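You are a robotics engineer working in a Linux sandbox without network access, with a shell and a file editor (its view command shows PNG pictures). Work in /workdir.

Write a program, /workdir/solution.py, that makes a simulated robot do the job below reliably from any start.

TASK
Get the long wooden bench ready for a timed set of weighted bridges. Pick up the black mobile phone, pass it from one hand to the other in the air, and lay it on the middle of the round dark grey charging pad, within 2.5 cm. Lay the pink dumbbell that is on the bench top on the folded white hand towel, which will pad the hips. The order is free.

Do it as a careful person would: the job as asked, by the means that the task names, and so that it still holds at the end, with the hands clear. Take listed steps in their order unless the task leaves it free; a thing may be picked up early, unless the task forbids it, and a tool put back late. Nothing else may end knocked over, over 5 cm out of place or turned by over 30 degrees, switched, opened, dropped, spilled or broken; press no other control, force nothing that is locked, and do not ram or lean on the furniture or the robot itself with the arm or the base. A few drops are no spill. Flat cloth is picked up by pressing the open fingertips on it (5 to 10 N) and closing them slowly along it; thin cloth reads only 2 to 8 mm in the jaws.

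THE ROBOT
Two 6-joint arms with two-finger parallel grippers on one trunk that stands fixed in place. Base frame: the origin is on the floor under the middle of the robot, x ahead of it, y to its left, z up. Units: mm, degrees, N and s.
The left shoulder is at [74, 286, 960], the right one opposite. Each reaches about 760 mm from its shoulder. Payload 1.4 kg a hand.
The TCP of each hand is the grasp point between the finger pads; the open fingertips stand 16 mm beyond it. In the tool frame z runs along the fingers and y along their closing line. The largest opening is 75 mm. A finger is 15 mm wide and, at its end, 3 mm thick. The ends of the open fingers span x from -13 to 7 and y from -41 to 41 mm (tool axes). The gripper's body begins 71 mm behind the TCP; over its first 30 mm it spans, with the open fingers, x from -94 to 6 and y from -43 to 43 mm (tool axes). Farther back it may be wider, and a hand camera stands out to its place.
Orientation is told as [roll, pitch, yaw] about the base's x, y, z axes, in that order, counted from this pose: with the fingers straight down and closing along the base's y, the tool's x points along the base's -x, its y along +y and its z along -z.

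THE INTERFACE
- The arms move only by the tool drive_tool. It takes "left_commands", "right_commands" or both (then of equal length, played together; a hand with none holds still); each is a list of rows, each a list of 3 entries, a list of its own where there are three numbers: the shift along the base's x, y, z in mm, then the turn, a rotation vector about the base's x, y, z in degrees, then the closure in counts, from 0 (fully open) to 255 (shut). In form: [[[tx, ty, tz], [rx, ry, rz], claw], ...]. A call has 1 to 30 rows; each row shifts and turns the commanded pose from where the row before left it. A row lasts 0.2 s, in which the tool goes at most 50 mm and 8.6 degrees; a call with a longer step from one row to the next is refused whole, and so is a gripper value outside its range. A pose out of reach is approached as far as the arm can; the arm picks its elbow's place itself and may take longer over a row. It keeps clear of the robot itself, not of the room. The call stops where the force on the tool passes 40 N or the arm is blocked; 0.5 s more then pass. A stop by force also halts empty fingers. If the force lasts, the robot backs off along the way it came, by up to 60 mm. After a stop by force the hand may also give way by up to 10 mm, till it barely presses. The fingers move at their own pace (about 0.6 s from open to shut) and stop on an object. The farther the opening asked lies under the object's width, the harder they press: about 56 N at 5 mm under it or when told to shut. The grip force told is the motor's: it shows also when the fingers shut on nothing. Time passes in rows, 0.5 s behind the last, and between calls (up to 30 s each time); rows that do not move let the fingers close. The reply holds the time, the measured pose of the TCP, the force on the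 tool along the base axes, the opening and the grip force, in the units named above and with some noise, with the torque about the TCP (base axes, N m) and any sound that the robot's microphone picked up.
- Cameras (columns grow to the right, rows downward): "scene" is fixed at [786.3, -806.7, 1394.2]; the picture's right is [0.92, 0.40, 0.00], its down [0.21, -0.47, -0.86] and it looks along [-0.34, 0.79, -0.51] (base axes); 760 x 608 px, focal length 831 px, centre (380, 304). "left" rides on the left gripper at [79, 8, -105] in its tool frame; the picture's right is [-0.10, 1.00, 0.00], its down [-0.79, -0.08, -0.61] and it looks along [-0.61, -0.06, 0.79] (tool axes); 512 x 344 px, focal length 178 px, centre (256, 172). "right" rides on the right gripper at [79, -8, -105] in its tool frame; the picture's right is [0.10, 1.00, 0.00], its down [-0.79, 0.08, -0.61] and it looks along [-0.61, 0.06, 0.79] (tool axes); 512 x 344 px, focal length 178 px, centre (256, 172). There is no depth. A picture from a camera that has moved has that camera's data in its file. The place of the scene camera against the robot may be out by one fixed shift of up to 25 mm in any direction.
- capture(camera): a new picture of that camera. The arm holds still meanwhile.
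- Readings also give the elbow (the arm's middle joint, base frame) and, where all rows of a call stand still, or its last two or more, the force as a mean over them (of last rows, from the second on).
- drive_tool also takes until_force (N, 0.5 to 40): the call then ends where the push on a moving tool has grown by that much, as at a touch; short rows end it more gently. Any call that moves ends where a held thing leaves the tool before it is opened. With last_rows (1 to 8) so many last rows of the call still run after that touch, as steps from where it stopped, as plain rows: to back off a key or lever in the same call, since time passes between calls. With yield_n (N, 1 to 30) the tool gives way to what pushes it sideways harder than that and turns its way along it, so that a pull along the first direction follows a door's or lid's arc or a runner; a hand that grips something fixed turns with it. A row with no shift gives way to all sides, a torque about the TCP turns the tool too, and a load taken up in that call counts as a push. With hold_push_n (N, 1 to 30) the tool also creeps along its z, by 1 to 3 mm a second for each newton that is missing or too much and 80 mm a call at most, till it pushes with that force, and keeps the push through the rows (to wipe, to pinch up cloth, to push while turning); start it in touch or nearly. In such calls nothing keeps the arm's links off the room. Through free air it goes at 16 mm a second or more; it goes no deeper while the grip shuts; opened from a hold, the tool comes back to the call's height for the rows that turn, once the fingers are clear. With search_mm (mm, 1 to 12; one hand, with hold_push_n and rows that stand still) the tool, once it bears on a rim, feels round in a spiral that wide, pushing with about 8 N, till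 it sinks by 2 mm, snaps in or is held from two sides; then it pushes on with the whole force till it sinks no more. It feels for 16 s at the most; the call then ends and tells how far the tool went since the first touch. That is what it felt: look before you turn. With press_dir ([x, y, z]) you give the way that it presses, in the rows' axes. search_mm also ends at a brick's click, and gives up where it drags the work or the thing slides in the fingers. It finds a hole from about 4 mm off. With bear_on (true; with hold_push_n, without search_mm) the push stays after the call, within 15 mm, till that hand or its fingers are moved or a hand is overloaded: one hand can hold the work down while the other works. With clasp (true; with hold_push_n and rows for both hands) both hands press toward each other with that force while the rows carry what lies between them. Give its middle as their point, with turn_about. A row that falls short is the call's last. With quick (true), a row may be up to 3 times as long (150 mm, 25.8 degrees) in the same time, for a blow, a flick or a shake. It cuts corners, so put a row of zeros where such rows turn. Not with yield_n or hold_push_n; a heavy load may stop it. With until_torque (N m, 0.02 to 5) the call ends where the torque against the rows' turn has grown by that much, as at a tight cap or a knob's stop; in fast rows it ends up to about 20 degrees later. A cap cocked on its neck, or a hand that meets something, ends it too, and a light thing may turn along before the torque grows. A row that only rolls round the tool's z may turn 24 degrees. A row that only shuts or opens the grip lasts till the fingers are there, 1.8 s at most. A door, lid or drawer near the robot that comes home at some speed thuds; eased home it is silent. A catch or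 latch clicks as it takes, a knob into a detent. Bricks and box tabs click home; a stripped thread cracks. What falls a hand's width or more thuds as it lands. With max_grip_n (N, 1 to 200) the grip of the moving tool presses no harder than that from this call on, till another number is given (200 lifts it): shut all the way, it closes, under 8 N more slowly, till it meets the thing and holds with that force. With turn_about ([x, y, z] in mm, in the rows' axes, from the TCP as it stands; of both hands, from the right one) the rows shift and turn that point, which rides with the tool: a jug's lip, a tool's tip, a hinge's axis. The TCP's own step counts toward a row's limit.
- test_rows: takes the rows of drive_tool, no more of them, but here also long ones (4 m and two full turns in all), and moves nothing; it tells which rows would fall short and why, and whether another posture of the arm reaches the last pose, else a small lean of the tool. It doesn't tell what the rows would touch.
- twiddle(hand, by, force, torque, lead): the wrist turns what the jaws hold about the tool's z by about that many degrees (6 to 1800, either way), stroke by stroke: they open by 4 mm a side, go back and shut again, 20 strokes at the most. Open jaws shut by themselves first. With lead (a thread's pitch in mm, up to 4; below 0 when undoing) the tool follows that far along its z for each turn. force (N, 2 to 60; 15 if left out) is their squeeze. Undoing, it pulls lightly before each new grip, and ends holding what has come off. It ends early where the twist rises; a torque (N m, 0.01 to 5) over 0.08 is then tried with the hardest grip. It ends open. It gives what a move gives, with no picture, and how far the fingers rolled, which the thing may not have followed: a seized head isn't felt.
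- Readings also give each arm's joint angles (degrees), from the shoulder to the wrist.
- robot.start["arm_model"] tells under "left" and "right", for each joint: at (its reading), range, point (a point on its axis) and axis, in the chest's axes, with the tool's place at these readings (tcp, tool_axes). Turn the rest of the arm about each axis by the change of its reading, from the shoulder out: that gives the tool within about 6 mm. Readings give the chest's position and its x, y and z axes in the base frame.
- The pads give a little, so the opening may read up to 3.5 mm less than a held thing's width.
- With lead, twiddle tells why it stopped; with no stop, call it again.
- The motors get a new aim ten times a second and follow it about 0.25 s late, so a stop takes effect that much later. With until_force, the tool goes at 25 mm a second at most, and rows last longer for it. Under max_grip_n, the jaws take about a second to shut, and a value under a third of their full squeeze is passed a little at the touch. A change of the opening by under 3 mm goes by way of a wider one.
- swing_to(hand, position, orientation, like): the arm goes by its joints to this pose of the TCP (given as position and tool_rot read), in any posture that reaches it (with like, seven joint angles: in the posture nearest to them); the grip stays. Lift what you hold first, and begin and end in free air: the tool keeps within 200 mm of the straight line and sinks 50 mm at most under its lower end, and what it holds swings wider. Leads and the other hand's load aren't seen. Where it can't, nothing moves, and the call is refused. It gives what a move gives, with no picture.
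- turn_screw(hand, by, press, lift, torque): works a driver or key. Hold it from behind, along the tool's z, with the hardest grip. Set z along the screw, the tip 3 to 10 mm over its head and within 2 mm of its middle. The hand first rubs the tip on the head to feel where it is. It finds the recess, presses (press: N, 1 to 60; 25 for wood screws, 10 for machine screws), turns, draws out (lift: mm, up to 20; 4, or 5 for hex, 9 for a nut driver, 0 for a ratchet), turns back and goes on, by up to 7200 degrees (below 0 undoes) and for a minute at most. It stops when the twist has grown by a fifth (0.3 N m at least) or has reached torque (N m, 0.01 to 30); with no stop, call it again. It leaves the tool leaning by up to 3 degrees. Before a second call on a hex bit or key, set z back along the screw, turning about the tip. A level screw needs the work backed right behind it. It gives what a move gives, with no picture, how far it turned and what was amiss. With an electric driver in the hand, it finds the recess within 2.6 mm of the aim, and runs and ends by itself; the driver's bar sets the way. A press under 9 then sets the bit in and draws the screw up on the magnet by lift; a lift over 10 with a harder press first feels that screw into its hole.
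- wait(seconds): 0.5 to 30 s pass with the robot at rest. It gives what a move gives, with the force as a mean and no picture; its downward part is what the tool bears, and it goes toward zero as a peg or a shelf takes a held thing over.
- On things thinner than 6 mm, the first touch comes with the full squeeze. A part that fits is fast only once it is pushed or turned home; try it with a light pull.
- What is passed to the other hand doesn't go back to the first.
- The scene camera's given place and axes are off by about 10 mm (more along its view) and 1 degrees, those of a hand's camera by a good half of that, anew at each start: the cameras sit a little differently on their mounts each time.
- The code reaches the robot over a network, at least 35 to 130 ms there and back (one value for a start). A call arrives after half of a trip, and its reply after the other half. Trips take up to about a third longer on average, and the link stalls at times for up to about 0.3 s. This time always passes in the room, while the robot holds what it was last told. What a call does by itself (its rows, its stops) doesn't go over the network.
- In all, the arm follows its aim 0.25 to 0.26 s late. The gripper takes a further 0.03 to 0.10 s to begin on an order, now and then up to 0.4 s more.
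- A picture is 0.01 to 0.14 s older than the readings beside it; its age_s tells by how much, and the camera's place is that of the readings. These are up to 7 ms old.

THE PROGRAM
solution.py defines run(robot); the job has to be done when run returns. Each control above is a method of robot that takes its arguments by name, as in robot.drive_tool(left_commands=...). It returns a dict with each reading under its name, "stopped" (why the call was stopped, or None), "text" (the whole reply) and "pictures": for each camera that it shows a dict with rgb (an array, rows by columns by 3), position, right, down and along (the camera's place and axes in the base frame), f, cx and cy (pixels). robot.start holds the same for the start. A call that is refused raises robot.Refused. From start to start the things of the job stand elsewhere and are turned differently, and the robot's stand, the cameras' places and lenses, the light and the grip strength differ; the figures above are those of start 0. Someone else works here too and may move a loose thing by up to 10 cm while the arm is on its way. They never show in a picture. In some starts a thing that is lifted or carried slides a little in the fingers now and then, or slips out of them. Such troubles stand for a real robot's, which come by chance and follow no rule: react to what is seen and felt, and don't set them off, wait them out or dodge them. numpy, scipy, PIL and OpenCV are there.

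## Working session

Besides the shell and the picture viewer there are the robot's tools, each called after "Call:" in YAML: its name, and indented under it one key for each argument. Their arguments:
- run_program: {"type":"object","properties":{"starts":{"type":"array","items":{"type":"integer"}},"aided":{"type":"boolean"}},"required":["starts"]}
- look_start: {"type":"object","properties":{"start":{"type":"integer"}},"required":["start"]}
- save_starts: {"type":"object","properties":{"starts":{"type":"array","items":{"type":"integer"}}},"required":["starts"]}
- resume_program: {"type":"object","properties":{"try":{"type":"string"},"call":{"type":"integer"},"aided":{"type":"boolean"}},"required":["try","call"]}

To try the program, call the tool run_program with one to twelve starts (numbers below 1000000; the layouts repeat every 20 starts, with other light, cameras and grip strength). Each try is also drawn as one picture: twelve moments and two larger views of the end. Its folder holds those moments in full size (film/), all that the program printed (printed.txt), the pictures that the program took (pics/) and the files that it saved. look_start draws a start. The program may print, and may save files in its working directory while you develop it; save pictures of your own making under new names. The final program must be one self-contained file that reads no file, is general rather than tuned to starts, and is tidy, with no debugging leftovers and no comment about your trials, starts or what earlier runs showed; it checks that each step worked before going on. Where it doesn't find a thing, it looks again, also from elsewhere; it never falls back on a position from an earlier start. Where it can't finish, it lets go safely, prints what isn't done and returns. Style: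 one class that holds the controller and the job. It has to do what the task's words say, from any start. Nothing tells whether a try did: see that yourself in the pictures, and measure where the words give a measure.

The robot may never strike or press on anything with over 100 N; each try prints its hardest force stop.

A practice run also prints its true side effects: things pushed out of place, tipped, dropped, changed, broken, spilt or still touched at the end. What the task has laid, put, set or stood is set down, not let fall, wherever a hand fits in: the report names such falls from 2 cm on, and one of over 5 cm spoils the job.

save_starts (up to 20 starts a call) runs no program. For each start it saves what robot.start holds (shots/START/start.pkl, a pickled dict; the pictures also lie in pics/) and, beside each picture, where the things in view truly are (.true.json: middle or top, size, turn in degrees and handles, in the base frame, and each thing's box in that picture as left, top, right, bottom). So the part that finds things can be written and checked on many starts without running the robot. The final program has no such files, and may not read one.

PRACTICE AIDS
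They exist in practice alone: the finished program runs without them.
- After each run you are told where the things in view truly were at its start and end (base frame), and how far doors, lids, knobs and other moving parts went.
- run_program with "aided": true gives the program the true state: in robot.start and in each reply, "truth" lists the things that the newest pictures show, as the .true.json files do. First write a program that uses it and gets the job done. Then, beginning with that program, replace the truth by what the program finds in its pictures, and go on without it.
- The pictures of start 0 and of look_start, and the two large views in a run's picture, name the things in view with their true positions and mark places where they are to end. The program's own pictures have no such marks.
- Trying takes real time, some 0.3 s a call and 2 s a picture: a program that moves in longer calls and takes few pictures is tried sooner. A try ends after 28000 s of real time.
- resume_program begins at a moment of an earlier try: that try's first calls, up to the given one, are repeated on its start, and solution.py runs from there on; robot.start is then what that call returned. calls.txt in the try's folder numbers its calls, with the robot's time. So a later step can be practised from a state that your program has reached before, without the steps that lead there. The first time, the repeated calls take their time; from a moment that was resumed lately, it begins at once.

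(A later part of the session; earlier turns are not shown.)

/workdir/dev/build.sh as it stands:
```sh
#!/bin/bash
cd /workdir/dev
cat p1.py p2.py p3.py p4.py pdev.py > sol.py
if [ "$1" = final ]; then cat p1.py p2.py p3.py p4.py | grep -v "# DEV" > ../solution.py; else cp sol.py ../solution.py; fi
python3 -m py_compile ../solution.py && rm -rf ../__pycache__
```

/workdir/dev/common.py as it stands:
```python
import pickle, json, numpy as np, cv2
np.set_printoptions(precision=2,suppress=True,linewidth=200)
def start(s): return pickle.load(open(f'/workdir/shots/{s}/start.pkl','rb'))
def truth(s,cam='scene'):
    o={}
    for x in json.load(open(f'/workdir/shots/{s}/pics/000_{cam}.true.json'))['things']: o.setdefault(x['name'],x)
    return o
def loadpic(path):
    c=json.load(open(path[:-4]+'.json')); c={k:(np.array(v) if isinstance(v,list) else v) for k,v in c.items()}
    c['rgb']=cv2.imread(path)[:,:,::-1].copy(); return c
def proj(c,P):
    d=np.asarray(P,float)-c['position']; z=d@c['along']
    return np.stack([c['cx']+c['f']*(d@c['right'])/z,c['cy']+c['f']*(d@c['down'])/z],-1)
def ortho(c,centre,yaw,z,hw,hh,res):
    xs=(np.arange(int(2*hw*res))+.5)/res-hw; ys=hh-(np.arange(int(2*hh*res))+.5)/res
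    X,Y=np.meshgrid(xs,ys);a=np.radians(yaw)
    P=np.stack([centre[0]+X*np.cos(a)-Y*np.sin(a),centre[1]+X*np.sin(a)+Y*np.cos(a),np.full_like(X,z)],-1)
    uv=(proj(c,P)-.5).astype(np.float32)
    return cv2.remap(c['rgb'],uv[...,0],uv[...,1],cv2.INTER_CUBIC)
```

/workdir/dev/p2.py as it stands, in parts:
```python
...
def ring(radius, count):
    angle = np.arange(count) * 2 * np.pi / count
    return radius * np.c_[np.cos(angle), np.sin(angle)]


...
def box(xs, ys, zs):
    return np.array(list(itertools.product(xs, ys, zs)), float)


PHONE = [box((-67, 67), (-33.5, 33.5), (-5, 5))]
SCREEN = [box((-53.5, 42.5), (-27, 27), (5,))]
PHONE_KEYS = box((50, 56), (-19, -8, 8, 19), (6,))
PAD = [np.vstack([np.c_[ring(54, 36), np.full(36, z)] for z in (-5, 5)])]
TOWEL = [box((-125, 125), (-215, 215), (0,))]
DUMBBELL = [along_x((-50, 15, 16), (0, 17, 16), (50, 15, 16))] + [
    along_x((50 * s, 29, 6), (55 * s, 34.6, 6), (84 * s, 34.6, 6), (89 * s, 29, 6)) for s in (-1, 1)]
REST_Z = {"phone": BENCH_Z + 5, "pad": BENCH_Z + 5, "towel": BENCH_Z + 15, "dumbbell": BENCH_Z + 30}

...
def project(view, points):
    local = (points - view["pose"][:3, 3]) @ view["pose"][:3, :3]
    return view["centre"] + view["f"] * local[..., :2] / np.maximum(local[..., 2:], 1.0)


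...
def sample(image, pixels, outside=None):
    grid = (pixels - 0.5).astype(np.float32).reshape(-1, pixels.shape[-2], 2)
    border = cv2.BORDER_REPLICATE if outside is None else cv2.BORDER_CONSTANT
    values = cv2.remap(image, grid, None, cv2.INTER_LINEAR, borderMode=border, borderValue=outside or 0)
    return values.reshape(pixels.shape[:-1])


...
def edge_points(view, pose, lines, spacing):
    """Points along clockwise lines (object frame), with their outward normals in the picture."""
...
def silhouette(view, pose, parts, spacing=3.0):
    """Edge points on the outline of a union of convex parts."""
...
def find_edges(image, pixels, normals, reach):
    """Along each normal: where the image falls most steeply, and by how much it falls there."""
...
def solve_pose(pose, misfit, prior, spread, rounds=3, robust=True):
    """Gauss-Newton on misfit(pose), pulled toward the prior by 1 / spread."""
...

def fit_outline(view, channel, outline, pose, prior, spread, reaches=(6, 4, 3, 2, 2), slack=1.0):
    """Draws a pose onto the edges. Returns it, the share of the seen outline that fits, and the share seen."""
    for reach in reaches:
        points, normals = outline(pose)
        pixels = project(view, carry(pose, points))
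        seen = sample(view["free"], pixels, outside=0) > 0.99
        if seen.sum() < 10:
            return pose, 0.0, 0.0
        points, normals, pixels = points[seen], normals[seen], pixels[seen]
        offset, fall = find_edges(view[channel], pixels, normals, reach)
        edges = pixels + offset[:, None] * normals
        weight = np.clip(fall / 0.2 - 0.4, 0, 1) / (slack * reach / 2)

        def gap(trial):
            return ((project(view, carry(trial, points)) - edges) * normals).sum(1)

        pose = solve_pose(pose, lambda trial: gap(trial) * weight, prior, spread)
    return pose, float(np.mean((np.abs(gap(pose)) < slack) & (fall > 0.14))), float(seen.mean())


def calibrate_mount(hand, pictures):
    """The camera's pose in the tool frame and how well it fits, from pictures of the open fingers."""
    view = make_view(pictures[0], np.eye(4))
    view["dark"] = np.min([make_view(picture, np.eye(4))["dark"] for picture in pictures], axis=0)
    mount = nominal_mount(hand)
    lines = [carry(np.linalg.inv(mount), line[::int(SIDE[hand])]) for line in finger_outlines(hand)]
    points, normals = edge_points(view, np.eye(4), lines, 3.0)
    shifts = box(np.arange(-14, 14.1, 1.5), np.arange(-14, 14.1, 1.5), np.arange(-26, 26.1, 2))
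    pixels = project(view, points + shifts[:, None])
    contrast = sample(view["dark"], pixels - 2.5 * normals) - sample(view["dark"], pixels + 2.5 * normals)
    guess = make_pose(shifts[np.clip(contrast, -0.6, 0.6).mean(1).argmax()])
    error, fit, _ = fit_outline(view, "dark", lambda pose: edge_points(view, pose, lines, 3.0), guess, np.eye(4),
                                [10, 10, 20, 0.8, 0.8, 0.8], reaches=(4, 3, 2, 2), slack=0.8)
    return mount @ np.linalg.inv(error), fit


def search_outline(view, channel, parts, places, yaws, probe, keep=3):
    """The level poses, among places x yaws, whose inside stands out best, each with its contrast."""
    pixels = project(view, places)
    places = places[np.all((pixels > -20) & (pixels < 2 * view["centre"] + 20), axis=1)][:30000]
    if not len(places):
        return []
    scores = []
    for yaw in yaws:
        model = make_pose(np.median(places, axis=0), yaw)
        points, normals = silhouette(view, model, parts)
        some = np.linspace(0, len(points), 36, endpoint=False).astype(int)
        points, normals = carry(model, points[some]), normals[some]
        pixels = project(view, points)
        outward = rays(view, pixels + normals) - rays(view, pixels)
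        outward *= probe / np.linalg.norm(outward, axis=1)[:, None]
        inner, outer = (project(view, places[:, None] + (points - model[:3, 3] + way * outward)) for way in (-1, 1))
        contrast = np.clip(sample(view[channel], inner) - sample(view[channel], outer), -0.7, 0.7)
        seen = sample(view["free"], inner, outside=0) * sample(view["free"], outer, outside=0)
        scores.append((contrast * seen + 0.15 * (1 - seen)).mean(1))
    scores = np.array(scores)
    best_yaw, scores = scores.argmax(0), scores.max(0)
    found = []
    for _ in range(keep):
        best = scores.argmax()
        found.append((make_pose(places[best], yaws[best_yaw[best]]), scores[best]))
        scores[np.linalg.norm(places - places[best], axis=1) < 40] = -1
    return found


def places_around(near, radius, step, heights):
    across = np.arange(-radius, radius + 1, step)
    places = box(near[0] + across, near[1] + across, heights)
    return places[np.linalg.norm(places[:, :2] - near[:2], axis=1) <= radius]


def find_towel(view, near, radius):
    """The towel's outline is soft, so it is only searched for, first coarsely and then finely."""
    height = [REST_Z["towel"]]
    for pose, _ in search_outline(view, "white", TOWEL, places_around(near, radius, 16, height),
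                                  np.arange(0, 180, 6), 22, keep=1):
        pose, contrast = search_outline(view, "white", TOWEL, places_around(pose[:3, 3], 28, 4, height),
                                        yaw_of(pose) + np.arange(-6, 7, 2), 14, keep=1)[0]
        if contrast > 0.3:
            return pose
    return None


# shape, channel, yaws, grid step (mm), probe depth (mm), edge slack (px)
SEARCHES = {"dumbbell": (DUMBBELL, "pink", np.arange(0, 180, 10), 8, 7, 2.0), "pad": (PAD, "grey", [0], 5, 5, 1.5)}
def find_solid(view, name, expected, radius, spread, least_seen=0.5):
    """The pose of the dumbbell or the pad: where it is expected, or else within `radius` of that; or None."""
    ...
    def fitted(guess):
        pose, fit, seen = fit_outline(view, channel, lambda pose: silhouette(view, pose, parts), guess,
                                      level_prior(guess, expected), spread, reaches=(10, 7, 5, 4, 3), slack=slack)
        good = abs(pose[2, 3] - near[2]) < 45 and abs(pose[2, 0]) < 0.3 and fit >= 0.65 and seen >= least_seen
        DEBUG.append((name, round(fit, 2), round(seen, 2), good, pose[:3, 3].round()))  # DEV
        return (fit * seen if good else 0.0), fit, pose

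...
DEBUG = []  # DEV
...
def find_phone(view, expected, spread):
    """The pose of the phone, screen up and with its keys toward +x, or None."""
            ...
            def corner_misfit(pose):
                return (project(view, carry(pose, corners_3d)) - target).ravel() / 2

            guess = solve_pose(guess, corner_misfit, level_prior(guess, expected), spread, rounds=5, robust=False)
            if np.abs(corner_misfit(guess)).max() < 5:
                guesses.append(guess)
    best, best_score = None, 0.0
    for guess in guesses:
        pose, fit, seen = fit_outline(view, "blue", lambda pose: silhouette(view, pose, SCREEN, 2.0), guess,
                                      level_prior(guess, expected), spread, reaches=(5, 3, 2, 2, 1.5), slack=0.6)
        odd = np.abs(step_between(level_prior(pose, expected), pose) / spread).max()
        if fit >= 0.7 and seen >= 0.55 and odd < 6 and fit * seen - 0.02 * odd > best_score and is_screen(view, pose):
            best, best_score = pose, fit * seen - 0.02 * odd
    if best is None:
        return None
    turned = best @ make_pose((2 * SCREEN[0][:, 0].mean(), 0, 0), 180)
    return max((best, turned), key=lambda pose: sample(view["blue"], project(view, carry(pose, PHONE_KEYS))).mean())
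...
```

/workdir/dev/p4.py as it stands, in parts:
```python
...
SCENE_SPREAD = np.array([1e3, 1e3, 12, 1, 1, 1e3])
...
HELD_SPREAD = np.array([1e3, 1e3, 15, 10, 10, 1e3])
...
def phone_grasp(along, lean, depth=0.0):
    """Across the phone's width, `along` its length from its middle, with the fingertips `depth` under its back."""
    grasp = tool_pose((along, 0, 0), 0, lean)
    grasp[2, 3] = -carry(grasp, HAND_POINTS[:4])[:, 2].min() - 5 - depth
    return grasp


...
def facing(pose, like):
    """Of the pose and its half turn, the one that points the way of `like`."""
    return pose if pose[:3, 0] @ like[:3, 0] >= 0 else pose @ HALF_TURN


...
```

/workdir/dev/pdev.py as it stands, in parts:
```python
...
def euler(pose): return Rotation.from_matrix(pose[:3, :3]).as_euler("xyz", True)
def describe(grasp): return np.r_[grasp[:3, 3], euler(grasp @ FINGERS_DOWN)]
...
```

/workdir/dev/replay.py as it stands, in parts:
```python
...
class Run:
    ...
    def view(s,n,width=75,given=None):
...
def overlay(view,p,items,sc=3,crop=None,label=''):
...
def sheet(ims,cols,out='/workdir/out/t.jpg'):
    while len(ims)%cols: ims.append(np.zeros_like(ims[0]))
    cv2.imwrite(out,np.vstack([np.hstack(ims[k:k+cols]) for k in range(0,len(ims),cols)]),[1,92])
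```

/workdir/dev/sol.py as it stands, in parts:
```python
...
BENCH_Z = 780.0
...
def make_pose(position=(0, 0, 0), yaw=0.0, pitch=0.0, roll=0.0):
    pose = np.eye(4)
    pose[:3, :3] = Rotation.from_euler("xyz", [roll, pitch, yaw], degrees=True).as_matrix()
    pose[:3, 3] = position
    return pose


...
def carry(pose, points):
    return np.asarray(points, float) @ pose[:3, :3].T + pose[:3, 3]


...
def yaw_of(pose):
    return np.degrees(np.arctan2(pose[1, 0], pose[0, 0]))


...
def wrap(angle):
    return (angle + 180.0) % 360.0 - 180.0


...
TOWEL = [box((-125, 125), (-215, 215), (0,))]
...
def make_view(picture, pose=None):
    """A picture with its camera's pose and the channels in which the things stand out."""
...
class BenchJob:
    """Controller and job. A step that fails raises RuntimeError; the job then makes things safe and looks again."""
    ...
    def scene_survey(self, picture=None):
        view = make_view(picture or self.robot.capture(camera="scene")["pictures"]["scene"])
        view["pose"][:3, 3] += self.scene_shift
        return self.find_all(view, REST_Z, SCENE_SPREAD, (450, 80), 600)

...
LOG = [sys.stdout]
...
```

View /workdir/out/t.jpg

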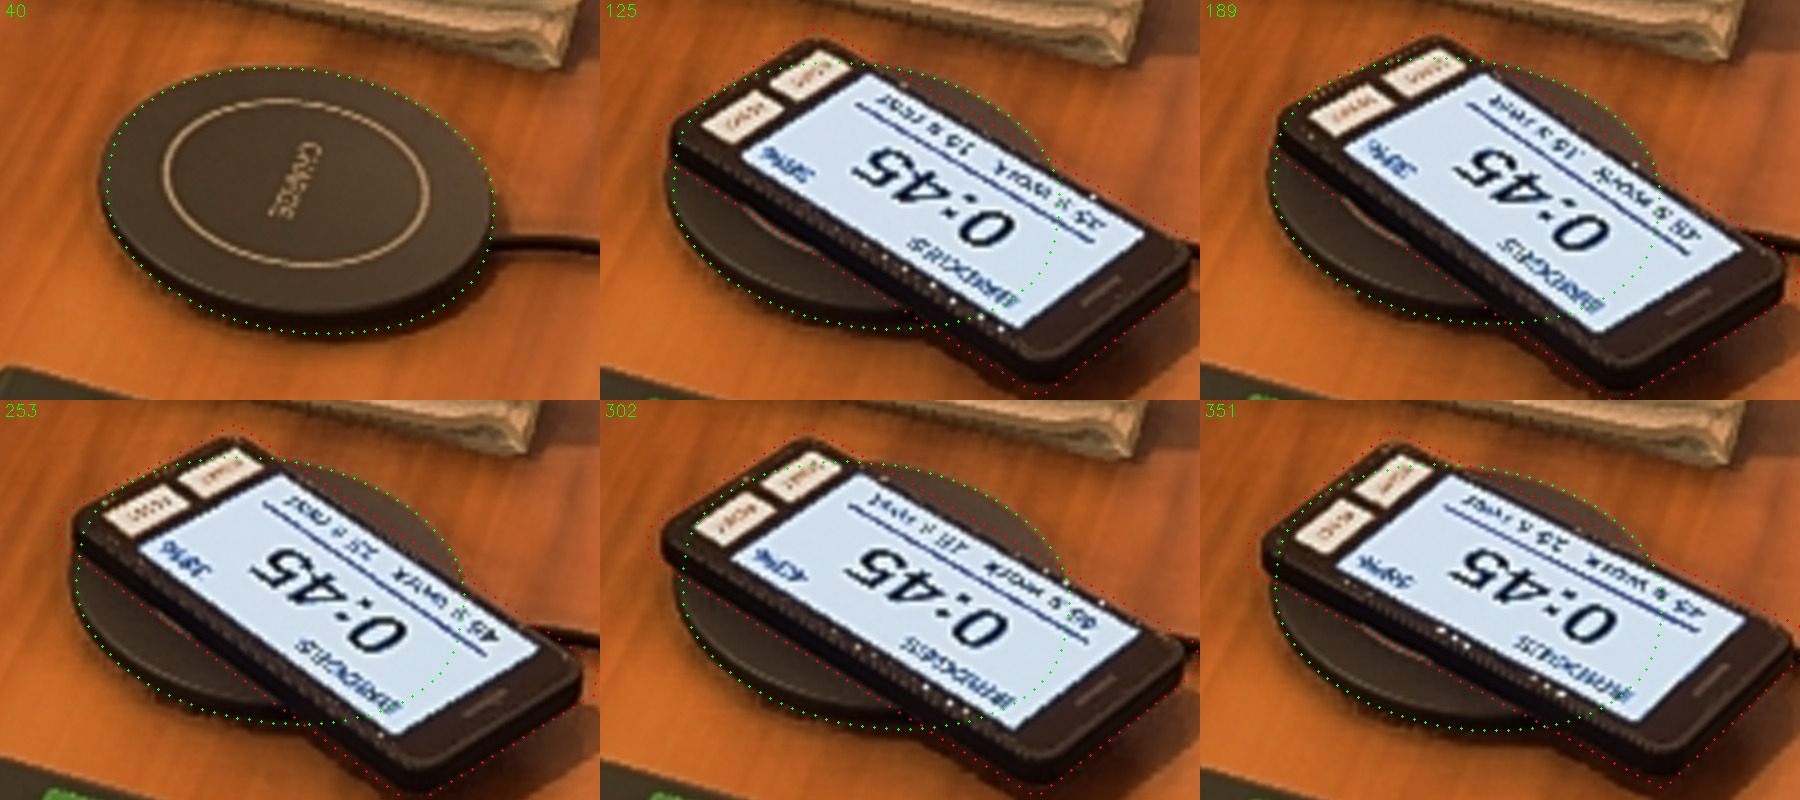

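```bash
cd /workdir/dev; cat > test_scene.py <<'E'
import sys,time
from replay import *
import sol
K={'towel':'hand towel','pad':'charging pad','phone':'mobile phone','dumbbell':'dumbbell'}
ims=[];E=[]
for s in map(int,sys.argv[1:] or range(40)):
    t=truth(s);st=start(s);j=BenchJob.__new__(BenchJob);j.things={};j.first_places={};j.scene_shift=np.zeros(3)
    sol.LOG[0]=open('/dev/null','w')
    t0=time.time();j.scene_survey(st['pictures']['scene'])
    e={n:(j.things[n][:2,3]-np.array(t[k].get('centre') or t[k]['top'])[:2]) if n in j.things else np.full(2,np.nan) for n,k in K.items()}
    E.append([e[n]-e['pad'] for n in ('towel','phone','dumbbell')])
    print(s,'pad',e['pad'].round(),'towel-pad',E[-1][0].round(),'phone-pad',E[-1][1].round(),'db-pad',E[-1][2].round(),'yaw',round(wrap(2*(yaw_of(j.things['towel'])-t['charging pad']['yaw']))/2,1),f'{time.time()-t0:.1f}s')
    v=make_view(st['pictures']['scene'])
    ims.append(overlay(v,st['pictures']['scene'],[(j.things['towel'],TOWEL,(0,255,0))],1,(380,260),str(s)))
print(np.nanmean(E,0),np.nanstd(E,0))
sheet(ims[:20],5)
E
python3 test_scene.py | tail -44
```

```text
1 pad [-15.  41.] towel-pad [-9.  7.] phone-pad [ 0. -6.] db-pad [-4. -4.] yaw 2.0 4.7s
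2 pad [nan nan] towel-pad [nan nan] phone-pad [nan nan] db-pad [nan nan] yaw 2.0 4.6s
3 pad [-14.  31.] towel-pad [0. 7.] phone-pad [ 2. -5.] db-pad [-1. -7.] yaw 0.0 4.9s
4 pad [-10.  26.] towel-pad [-4.  6.] phone-pad [-3. -7.] db-pad [-5. -1.] yaw 2.0 5.1s
5 pad [ 15. -10.] towel-pad [ 3. 10.] phone-pad [-3. -2.] db-pad [-2. -1.] yaw 2.0 4.8s
6 pad [ 8. 17.] towel-pad [-4. 13.] phone-pad [1. 8.] db-pad [2. 4.] yaw 0.0 5.0s
7 pad [-12.  35.] towel-pad [-2.  8.] phone-pad [  5. -14.] db-pad [ -4. -10.] yaw -3.0 3.1s
8 pad [-8. 30.] towel-pad [-8. -4.] phone-pad [-4.  3.] db-pad [-3.  6.] yaw 0.0 4.2s
9 pad [-8. -4.] towel-pad [-2. -4.] phone-pad [2. 2.] db-pad [ 1. -0.] yaw -2.0 4.3s
10 pad [-14.  11.] towel-pad [-0. -5.] phone-pad [-0.  2.] db-pad [-0.  3.] yaw 2.0 5.7s
11 pad [-10.  -9.] towel-pad [ -4. -21.] phone-pad [-1.  1.] db-pad [-1.  0.] yaw 0.0 6.3s
12 pad [-17.  -2.] towel-pad [ -9. -14.] phone-pad [-1.  1.] db-pad [-2.  2.] yaw 0.0 6.5s
13 pad [-11.   7.] towel-pad [-5. -5.] phone-pad [-1.  1.] db-pad [2. 1.] yaw 0.0 6.0s
14 pad [-16.   9.] towel-pad [-14. -17.] phone-pad [-1. -3.] db-pad [-3. -3.] yaw 2.0 5.3s
15 pad [ 12. -16.] towel-pad [ 2. -2.] phone-pad [-4. -0.] db-pad [-4.  1.] yaw -2.0 6.3s
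16 pad [ 13. -12.] towel-pad [-3. -0.] phone-pad [-5. -6.] db-pad [-6. -2.] yaw -2.0 5.7s
17 pad [7. 5.] towel-pad [ 0. -4.] phone-pad [ 0. -2.] db-pad [ 1. -3.] yaw 1.0 4.2s
18 pad [nan nan] towel-pad [nan nan] phone-pad [nan nan] db-pad [nan nan] yaw 0.0 5.9s
19 pad [-25.  23.] towel-pad [-7. 13.] phone-pad [-4. -6.] db-pad [-5. -1.] yaw 2.0 6.8s
20 pad [  8. -24.] towel-pad [ 6. -8.] phone-pad [-3. -5.] db-pad [-4. -2.] yaw 0.0 5.2s
21 pad [  7. -20.] towel-pad [-11.  -8.] phone-pad [ 2. -0.] db-pad [-1. -2.] yaw 0.0 5.0s
22 pad [nan nan] towel-pad [nan nan] phone-pad [nan nan] db-pad [nan nan] yaw 0.0 4.9s
23 pad [-28. -11.] towel-pad [-10.   1.] phone-pad [-2. -3.] db-pad [-6. -1.] yaw 0.0 5.3s
24 pad [-8.  2.] towel-pad [-10.  10.] phone-pad [ 1. -0.] db-pad [-2.  3.] yaw 2.0 5.0s
25 pad [-18.  21.] towel-pad [ -0. -13.] phone-pad [-6.  3.] db-pad [-3.  2.] yaw 0.0 5.3s
26 pad [-10.  -2.] towel-pad [-6.  0.] phone-pad [ -3. -10.] db-pad [-3. -4.] yaw 0.0 4.3s
27 pad [-2. 20.] towel-pad [0. 3.] phone-pad [2. 1.] db-pad [ 1. -1.] yaw 1.0 3.6s
28 pad [-26.  11.] towel-pad [-6. -9.] phone-pad [-6.  0.] db-pad [-7.  3.] yaw 2.0 4.5s
29 pad [29. 39.] towel-pad [-3.  9.] phone-pad [-6. -6.] db-pad [-7.  1.] yaw 0.0 4.2s
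30 pad [1. 8.] towel-pad [5. 2.] phone-pad [-1.  3.] db-pad [1. 3.] yaw 0.0 4.6s
31 pad [nan nan] towel-pad [nan nan] phone-pad [nan nan] db-pad [nan nan] yaw 2.0 4.8s
32 pad [-4.  4.] towel-pad [ 2. 16.] phone-pad [-3. -2.] db-pad [-6.  2.] yaw 0.0 4.4s
33 pad [-3. 27.] towel-pad [-5. -5.] phone-pad [-0. -5.] db-pad [-5. -0.] yaw 2.0 4.3s
34 pad [19. 22.] towel-pad [ 7. 10.] phone-pad [-5. -2.] db-pad [-4.  1.] yaw 0.0 4.6s
35 pad [-2. 17.] towel-pad [ -8. -19.] phone-pad [ 7. -2.] db-pad [ 3. -4.] yaw 0.0 3.4s
36 pad [30. 16.] towel-pad [4. 4.] phone-pad [-4. -0.] db-pad [-3.  1.] yaw -2.0 4.3s
37 pad [-9. -3.] towel-pad [-5.  0.] phone-pad [1. 1.] db-pad [ 0. -0.] yaw 3.0 3.1s
38 pad [-39.  -3.] towel-pad [ 5. -1.] phone-pad [-6. -3.] db-pad [-8. -1.] yaw 0.0 4.6s
39 pad [ -5. -22.] towel-pad [ -3. -10.] phone-pad [-7. -0.] db-pad [-6.  2.] yaw 4.0 3.7s
[[-3.1  0.1]
 [-1.8 -2.2]
 [-3.1 -0.6]] [[ 5.1 10.9]
 [ 3.3  4.7]
 [ 3.8  3.3]]
```

View /workdir/out/t.jpg

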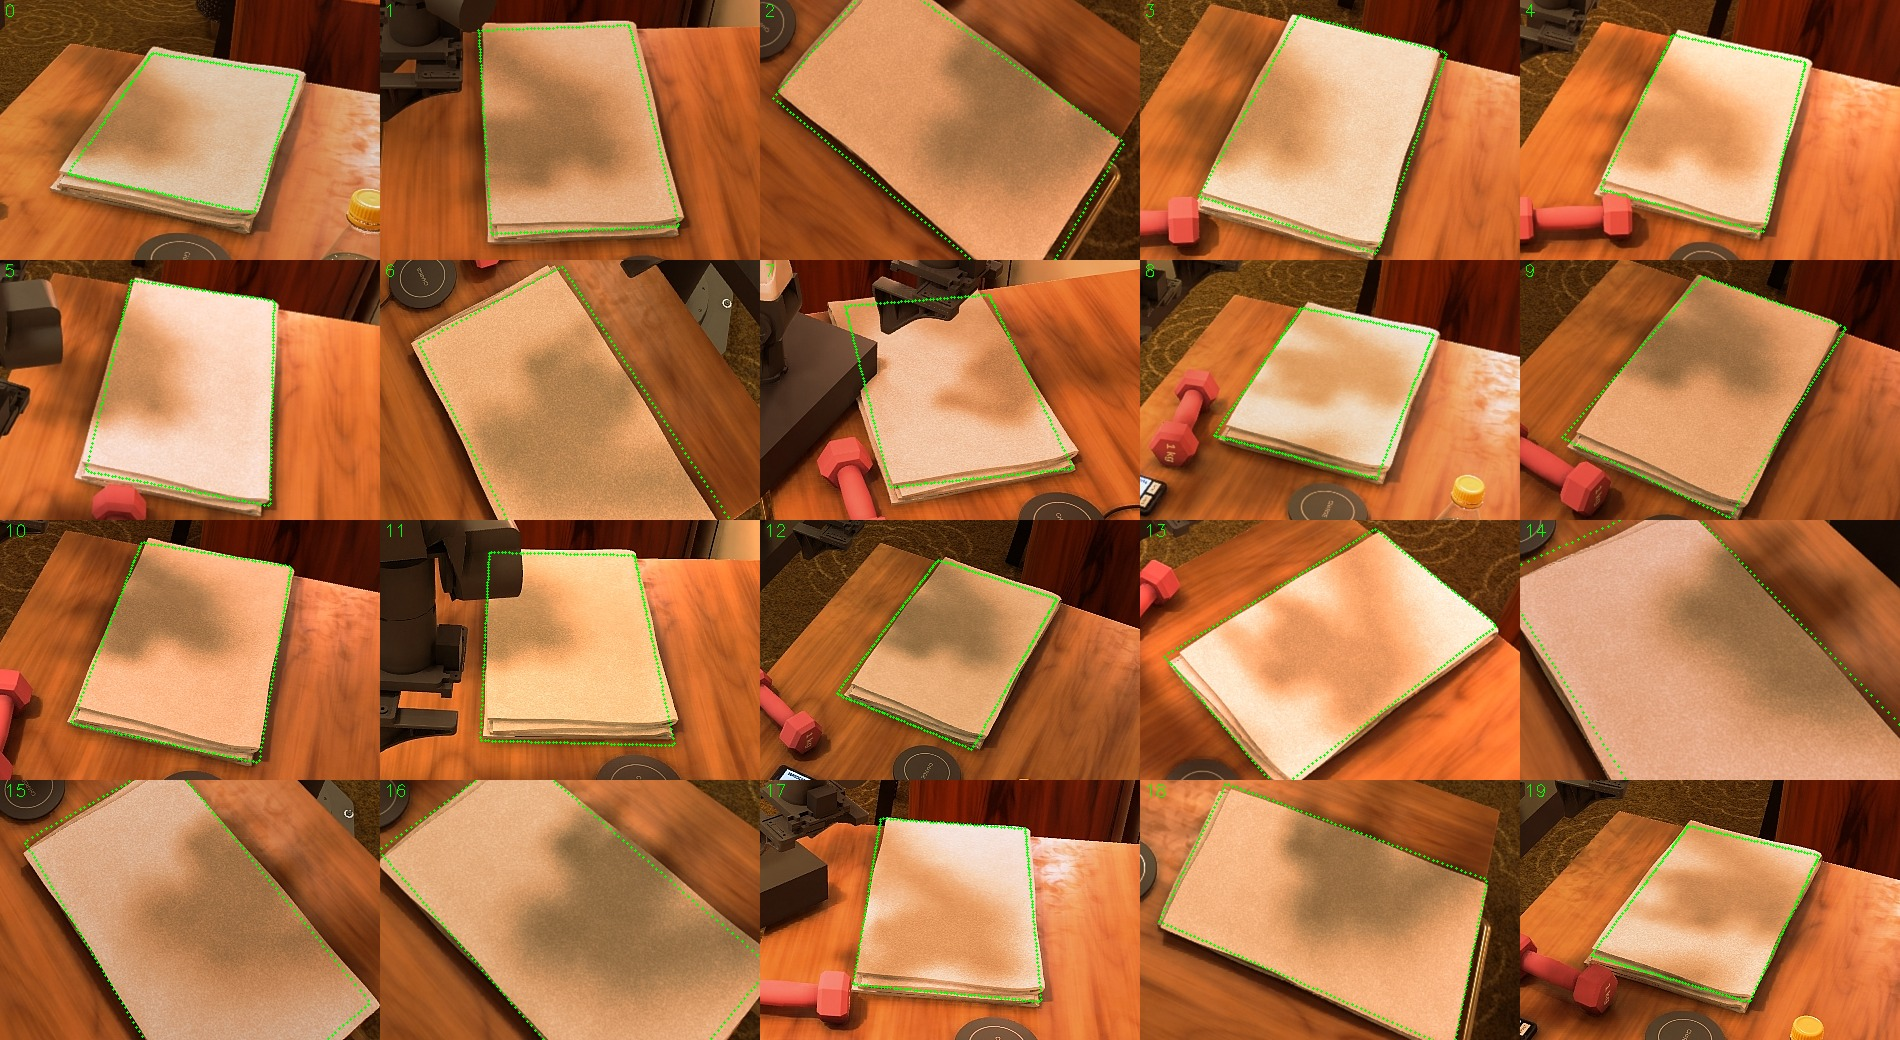

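```bash
cd /workdir/dev; cat > t1.py <<'E'
from replay import *
for s in (2,18,22,31):
    st=start(s);v=make_view(st['pictures']['scene']);DEBUG.clear()
    pl=places_around(np.array([450,80,785.]),600,5,[785]);px=project(v,pl);ok=np.all((px>-20)&(px<2*v['centre']+20),axis=1)
    print(s,ok.sum(),pl[ok][:30000,0].max(),find_solid(v,'pad',make_pose((450,80,785)),600,SCENE_SPREAD,.35) is not None,DEBUG,truth(s)['charging pad']['top'])
E
python3 t1.py
```

```text
2 40057 620.0 False [('pad', 0.01, 1.0, False, array([437.,  79., 785.])), ('pad', 0.26, 1.0, False, array([255.,  97., 786.])), ('pad', 0.32, 1.0, False, array([ 558., -191.,  787.])), ('pad', 0.27, 1.0, False, array([122., 389., 786.]))] [630.0, -80.0, 790.0]
18 39715 615.0 False [('pad', 0.1, 1.0, False, array([496.,  68., 785.])), ('pad', 0.38, 1.0, False, array([ 438., -223.,  785.])), ('pad', 0.19, 1.0, False, array([120., 395., 787.])), ('pad', 0.29, 1.0, False, array([253.,  90., 785.]))] [630.0, -80.0, 790.0]
22 40011 620.0 False [('pad', 0.06, 1.0, False, array([453.,  95., 785.])), ('pad', 0.33, 1.0, False, array([ 566., -243.,  793.])), ('pad', 0.4, 1.0, False, array([ 595., -237.,  784.])), ('pad', 0.26, 1.0, False, array([137., 365., 785.]))] [630.0, -80.0, 790.0]
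31 40926 615.0 False [('pad', 0.0, 1.0, False, array([503.,  74., 785.])), ('pad', 0.63, 1.0, False, array([143., -14., 784.])), ('pad', 0.24, 1.0, False, array([ 246., -163.,  786.])), ('pad', 0.27, 1.0, False, array([ 439., -324.,  785.]))] [630.0, -130.0, 790.0]
```

```bash
cd /workdir/dev; python3 - <<'E'
import re
s=open('p2.py').read()
s=s.replace('''    grid = (pixels - 0.5).astype(np.float32).reshape(-1, pixels.shape[-2], 2)
    border = cv2.BORDER_REPLICATE if outside is None else cv2.BORDER_CONSTANT
    values = cv2.remap(image, grid, None, cv2.INTER_LINEAR, borderMode=border, borderValue=outside or 0)
    return values.reshape(pixels.shape[:-1])
''','''    count = pixels.size // 2
    grid = np.resize((pixels - 0.5).astype(np.float32), (count // 1024 + 1, 1024, 2))
    border = cv2.BORDER_REPLICATE if outside is None else cv2.BORDER_CONSTANT
    values = cv2.remap(image, grid, None, cv2.INTER_LINEAR, borderMode=border, borderValue=outside or 0)
    return values.ravel()[:count].reshape(pixels.shape[:-1])
''')
s=s.replace("axis=1)][:30000]","axis=1)]")
s=s.replace('TOWEL = [box((-125, 125), (-215, 215), (0,))]','TOWEL = [box((-125, 125), (-215, 215), (-11, 11))]')
s=s.replace('"towel": BENCH_Z + 15','"towel": BENCH_Z + 11')
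a=s.index('def find_towel');b=s.index('# shape, channel, yaws')
s=s[:a]+'''def find_towel(view, near, radius):
    """The towel's outline is soft, so it is judged by its contrast and only loosely fitted."""
    places = places_around(near, radius, 16, [REST_Z["towel"]])
    for guess, contrast in search_outline(view, "white", TOWEL, places, np.arange(0, 180, 6), 22, keep=1):
        if contrast > 0.3:
            return fit_outline(view, "white", lambda pose: silhouette(view, pose, TOWEL), guess, guess,
                               [1e3, 1e3, 1, 0.1, 0.1, 1e3], reaches=(14, 10, 7, 5), slack=2.0)[0]
    return None


'''+s[b:]
open('p2.py','w').write(s)
E
./build.sh; python3 test_scene.py | tail -46 | awk '{print}' | cut -c1-110 | awk 'NR<=3 || /nan/ || NR>38'
```

```text
0 pad [-2. 42.] towel-pad [-7. 11.] phone-pad [ -8. -16.] db-pad [-18.  -7.] yaw 0.9 6.3s
1 pad [-15.  41.] towel-pad [-6.  6.] phone-pad [ 0. -6.] db-pad [-4. -4.] yaw 1.2 4.7s
2 pad [16.  7.] towel-pad [-0. -3.] phone-pad [2. 1.] db-pad [ 3. -3.] yaw 0.5 6.6s
38 pad [-39.  -3.] towel-pad [1. 4.] phone-pad [-6. -3.] db-pad [-8. -1.] yaw -0.4 5.7s
39 pad [ -5. -22.] towel-pad [-2.  9.] phone-pad [-7. -0.] db-pad [-6.  2.] yaw 1.7 4.4s
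[[-1.5  3.5]
 [-1.6 -2. ]
 [-2.7 -0.3]] [[3.2 4.4]
 [3.4 4.6]
 [3.9 3.5]]
```

View /workdir/out/t.jpg

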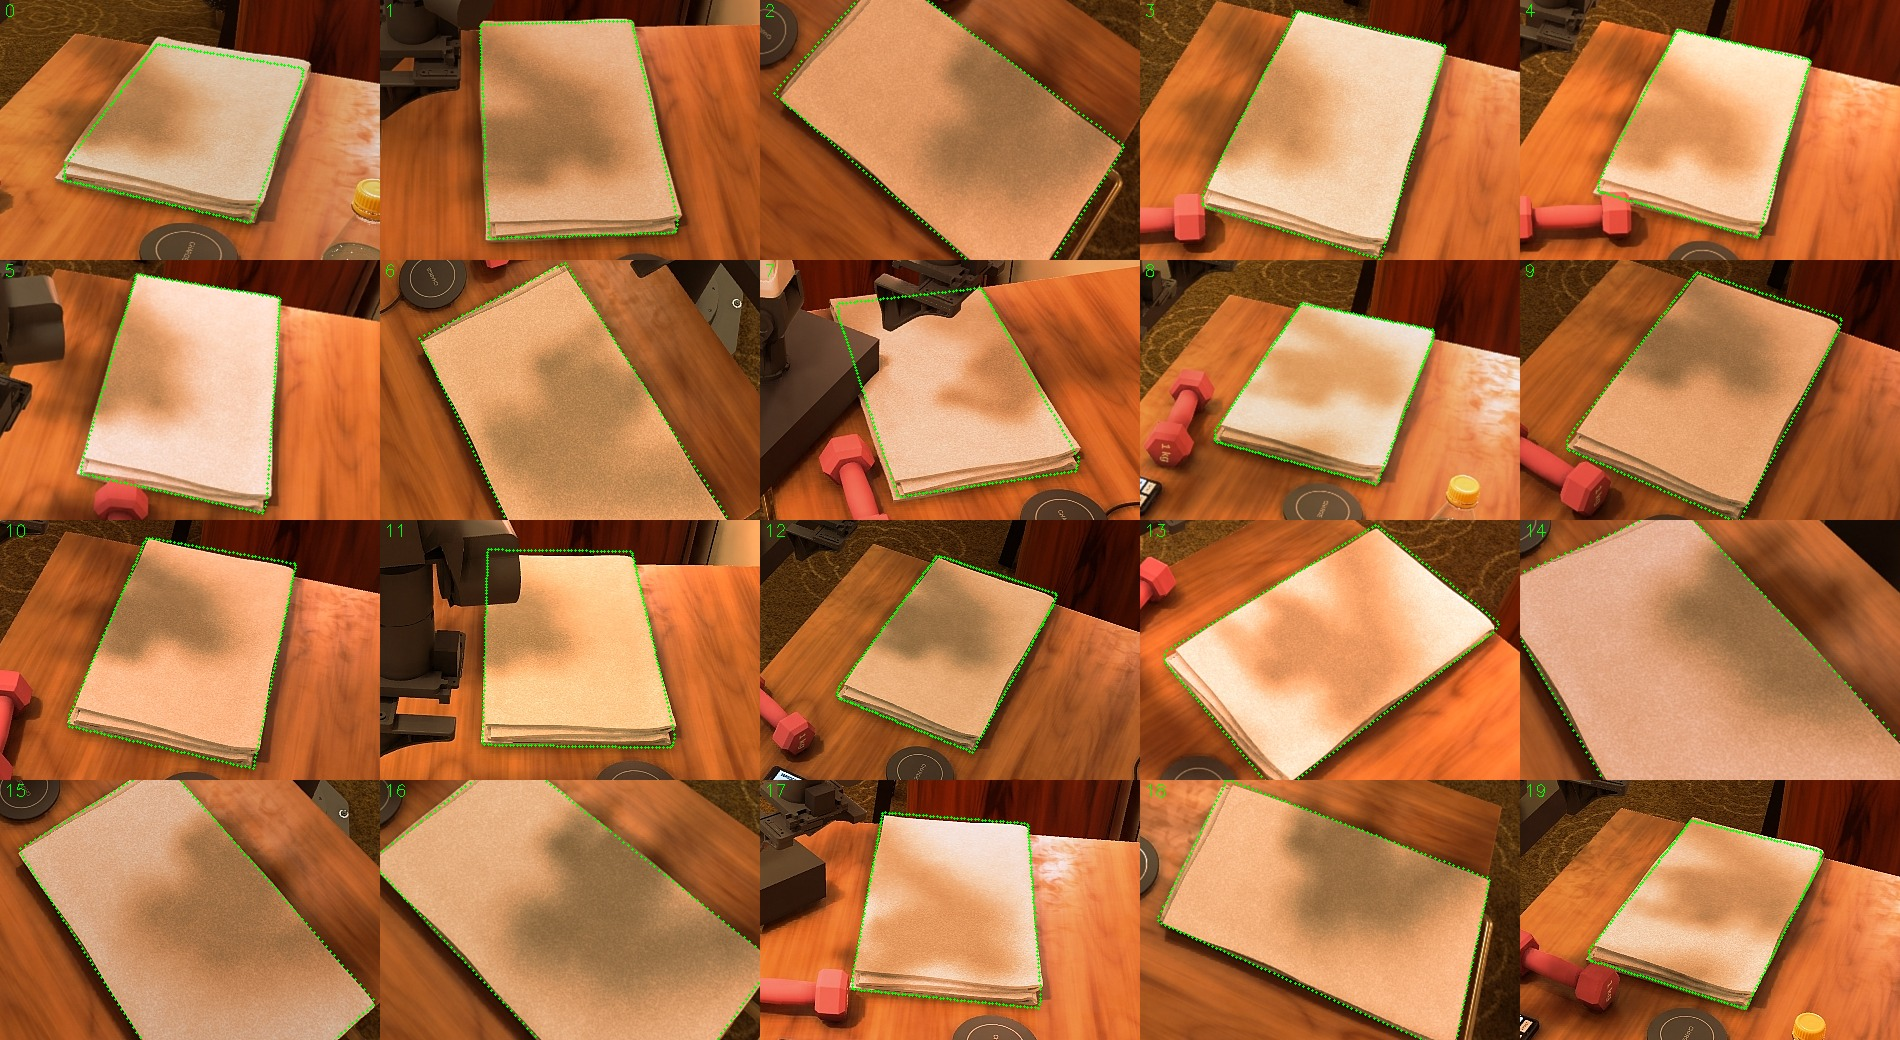

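```bash
cd /workdir/dev; python3 - <<'E'
s=open('p2.py').read()
a=s.index('def fit_outline');b=s.index('def calibrate_mount')
s=s[:a]+'''def fit_outline(view, outlines, pose, prior, spread, reaches=(6, 4, 3, 2, 2), slack=1.0):
    """Draws a pose onto the edges; `outlines` maps each channel to a function that gives a pose's edge points.

    Returns the pose, the share of the seen outline that fits, and the share seen.
    """
    for reach in reaches:
        measured = []
        for channel, outline in outlines.items():
            points, normals = outline(pose)
            pixels = project(view, carry(pose, points))
            offset, fall = find_edges(view[channel], pixels, normals, reach)
            measured.append((points, normals, pixels + offset[:, None] * normals, fall,
                             sample(view["free"], pixels, outside=0) > 0.99))
        *columns, seen = map(np.concatenate, zip(*measured))
        if seen.sum() < 10:
            return pose, 0.0, 0.0
        points, normals, edges, fall = (column[seen] for column in columns)
        weight = np.clip(fall / 0.2 - 0.4, 0, 1) / (slack * reach / 2)

        def gap(trial):
            return ((project(view, carry(trial, points)) - edges) * normals).sum(1)

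        pose = solve_pose(pose, lambda trial: gap(trial) * weight, prior, spread)
    return pose, float(np.mean((np.abs(gap(pose)) < slack) & (fall > 0.14))), float(seen.mean())


'''+s[b:]
s=s.replace('fit_outline(view, "dark", lambda pose: edge_points(view, pose, lines, 3.0), guess','fit_outline(view, {"dark": lambda pose: edge_points(view, pose, lines, 3.0)}, guess')
s=s.replace('fit_outline(view, "white", lambda pose: silhouette(view, pose, TOWEL), guess','fit_outline(view, {"white": lambda pose: silhouette(view, pose, TOWEL)}, guess')
s=s.replace('fit_outline(view, channel, lambda pose: silhouette(view, pose, parts), guess','fit_outline(view, {channel: lambda pose: silhouette(view, pose, parts)}, guess')
s=s.replace('fit_outline(view, "blue", lambda pose: silhouette(view, pose, SCREEN, 2.0), guess','fit_outline(view, {"blue": lambda pose: silhouette(view, pose, SCREEN, 2.0)}, guess')
s=s.replace('''PHONE = [box((-67, 67), (-33.5, 33.5), (-5, 5))]
''','''PHONE = [np.vstack([box((-59, 59), (-25.5, 25.5), (z,)) + [*rim, 0]
                    for radius, z in ((6.5, -5), (8, -3.5), (8, 3.5), (6.5, 5)) for rim in ring(radius, 16)])]
''')
s+='''

def track_phone(view, expected, spread):
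    """Fits the phone by its long sides and its corners alone: seen flat, its keys merge with the screen's end."""
    def flanks(pose, parts, least):
        points, normals = silhouette(view, pose, parts, 1.5)
        return points[np.abs(points[:, 1]) > least], normals[np.abs(points[:, 1]) > least]

    outlines = {"blue": lambda pose: flanks(pose, [box((-40, 40), (-27, 27), (5,))], 26.9),
                "dark": lambda pose: flanks(pose, PHONE, 30)}
    return fit_outline(view, outlines, expected, expected, spread, reaches=(6, 4, 3, 2, 2), slack=1.0)
'''
open('p2.py','w').write(s)
E
./build.sh
cat > t1.py <<'E'
from replay import *
R=Run('007');ims=[]
for grp,ex,w in (((44,46,50,53,57),make_pose((441,-284,790),-3),75),((67,72,78,82,88,91,97),make_pose((497,-160,872),98),75),((139,141,144,149,152,157,162,165),make_pose((649,-92,800),156),75),((101,105,108,111,113),None,66)):
  for n in grp:
    v,p,tool=R.view(n,w);e=ex if ex is not None else tool@np.linalg.inv(phone_grasp(-58,48))
    ph=find_phone(v,e,HELD_SPREAD)
    out=[]
    for d in (0,-8,8):
        t,fit,seen=track_phone(v,facing(ph,e)@make_pose((d,0,0)) if ex is not None else e@make_pose((d,0,0)),np.array([4,4,10,5,5,10]))
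        out.append(t)
    F=lambda q: np.r_[q[:3,3],euler(facing(q,e))] if ex is not None else describe(np.linalg.inv(facing(q,e))@tool)
    print(n,F(ph),F(out[0]),F(out[1])[:2],F(out[2])[:2],round(fit,2),round(seen,2))
    if n in (53,57,72,82,88,97,152,162,105,113): ims.append(overlay(v,p,[(out[0],SCREEN,(0,0,255)),(out[0],PHONE,(0,255,0))],5,(750,230),str(n)))
  print()
sheet(ims,2)
E
python3 t1.py
```

```text
44 [ 441.4 -284.   792.9    1.7    0.1   -3.2] [ 446.3 -283.7  790.4    3.4    0.1   -3.2] [ 445.4 -283.7] [ 447.  -283.8] 0.99 1.0
46 [ 440.  -283.8  792.8    1.9    0.1   -3.4] [ 443.9 -283.7  791.3    2.7    0.4   -3.3] [ 443.2 -283.7] [ 444.7 -283.8] 0.94 1.0
50 [ 442.1 -284.6  790.9    1.9   -0.1   -3.5] [ 446.6 -284.8  789.3    3.4   -0.1   -3.6] [ 446.1 -284.7] [ 447.2 -284.8] 0.92 1.0
53 [ 442.5 -284.5  789.     1.8   -0.4   -3.5] [ 445.9 -284.6  787.8    3.7   -0.4   -3.7] [ 445.6 -284.6] [ 446.2 -284.6] 0.87 1.0
57 [ 442.6 -283.8  788.4    1.7   -0.7   -3.4] [ 445.4 -283.9  787.7    3.2   -0.4   -3.5] [ 444.7 -283.8] [ 445.6 -283.9] 0.96 0.92

67 [ 496.  -164.2  871.6    0.4   -0.8   98.5] [ 496.3 -164.9  871.1    0.4   -0.1   98.6] [ 496.4 -165.3] [ 496.2 -164.2] 0.89 1.0
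72 [ 497.7 -165.4  872.8    0.4    1.2   98.9] [ 497.6 -164.5  873.1   -0.1    0.7   98.6] [ 497.7 -164.9] [ 497.5 -164.1] 0.77 1.0
78 [ 498.1 -162.2  871.7    0.4   -0.5   98.4] [ 498.4 -163.2  872.    -0.1    0.7   98.9] [ 498.6 -163.6] [ 498.3 -162.9] 0.75 1.0
82 [ 496.9 -159.6  871.3    0.3   -0.4   98.5] [ 497.5 -162.7  871.3    0.2    0.2   98.5] [ 497.5 -162.8] [ 497.5 -162.5] 0.76 1.0
88 [ 498.3 -151.   872.9   -0.    -0.1  100.1] [ 499.7 -152.2  868.7    0.6   -4.1   95.9] [ 500.5 -159.5] [ 498.3 -142.9] 0.42 0.61
91 [ 499.2 -151.3  872.7   -0.1   -0.2   99.7] [ 499.9 -153.1  867.7   -1.7   -6.1   97.1] [ 499.1 -158.2] [ 499.8 -146. ] 0.47 0.87
97 [ 498.7 -151.8  871.9    0.1   -0.1   99.2] [ 500.  -160.6  872.     0.     0.3   98.4] [ 499.7 -161.4] [ 496.2 -149. ] 0.66 0.92

139 [648.9 -92.1 800.    2.3   0.1 155.9] [642.8 -89.5 800.6  -0.6   0.7 156.4] [651.  -93.3] [640.4 -88.3] 0.66 1.0
141 [648.  -94.  799.4   2.1   0.2 156. ] [648.6 -94.2 798.5   3.6   0.9 156.1] [650.1 -95.1] [641.5 -91.5] 0.62 1.0
144 [650.2 -91.2 799.4   2.1   0.6 156.2] [650.5 -91.  799.    3.9   1.6 156.2] [651.8 -92. ] [642.  -88.2] 0.66 1.0
149 [649.7 -91.1 800.5   1.9   0.6 156.1] [650.6 -91.2 799.9   3.8   1.6 156.3] [651.9 -92.2] [641.2 -88.2] 0.63 1.0
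152 [648.  -89.8 799.2   1.9   0.7 156.1] [651.1 -90.4 798.5   4.4   1.4 156.7] [651.9 -92. ] [638.8 -86.7] 0.74 1.0
157 [648.2 -89.8 801.2   2.    0.8 156.4] [651.1 -90.3 800.6   4.5   1.5 156.8] [651.9 -91.5] [638.5 -86.7] 0.82 1.0
162 [643.9 -88.6 800.    2.5   0.9 156.4] [649.7 -91.  799.7   3.    0.9 156.6] [650.4 -92.1] [637.2 -88.2] 0.81 0.93
165 [639.9 -87.8 799.9   1.9   0.6 156. ] [634.3 -92.1 794.8   1.   -3.2 152.3] [650.1 -91.9] [631.1 -89. ] 0.56 0.79

101 [-51.   -0.2  12.4   0.3 -48.4  -0.2] [-62.   -0.5  13.   -4.  -49.8   2.5] [-55.1  -3.1] [-67.9  -0.9] 0.51 0.75
105 [-56.7  -0.9  12.7   0.5 -48.5   0.1] [-60.   -0.5  12.3   1.4 -48.9  -1.2] [-58.4  -0.7] [-62.2  -0.8] 0.88 0.7
108 [-67.1  -1.4  12.7   0.7 -48.6   0.3] [-61.8  -1.1  12.9  -0.2 -48.4   1.4] [-60.2  -1.1] [-64.2  -1.2] 0.88 0.73
111 [-54.6  -0.7  12.5   0.4 -48.6   0.1] [-59.7  -0.5  12.1   1.5 -49.   -1.3] [-53.6   1. ] [-62.5  -0.9] 0.82 0.71
113 [-51.4  -0.6  12.2   0.4 -48.7   0.2] [-59.7  -1.   14.1   6.4 -47.4  -7. ] [-58.6  -0.5] [-63.1  -1.5] 0.54 0.82
```

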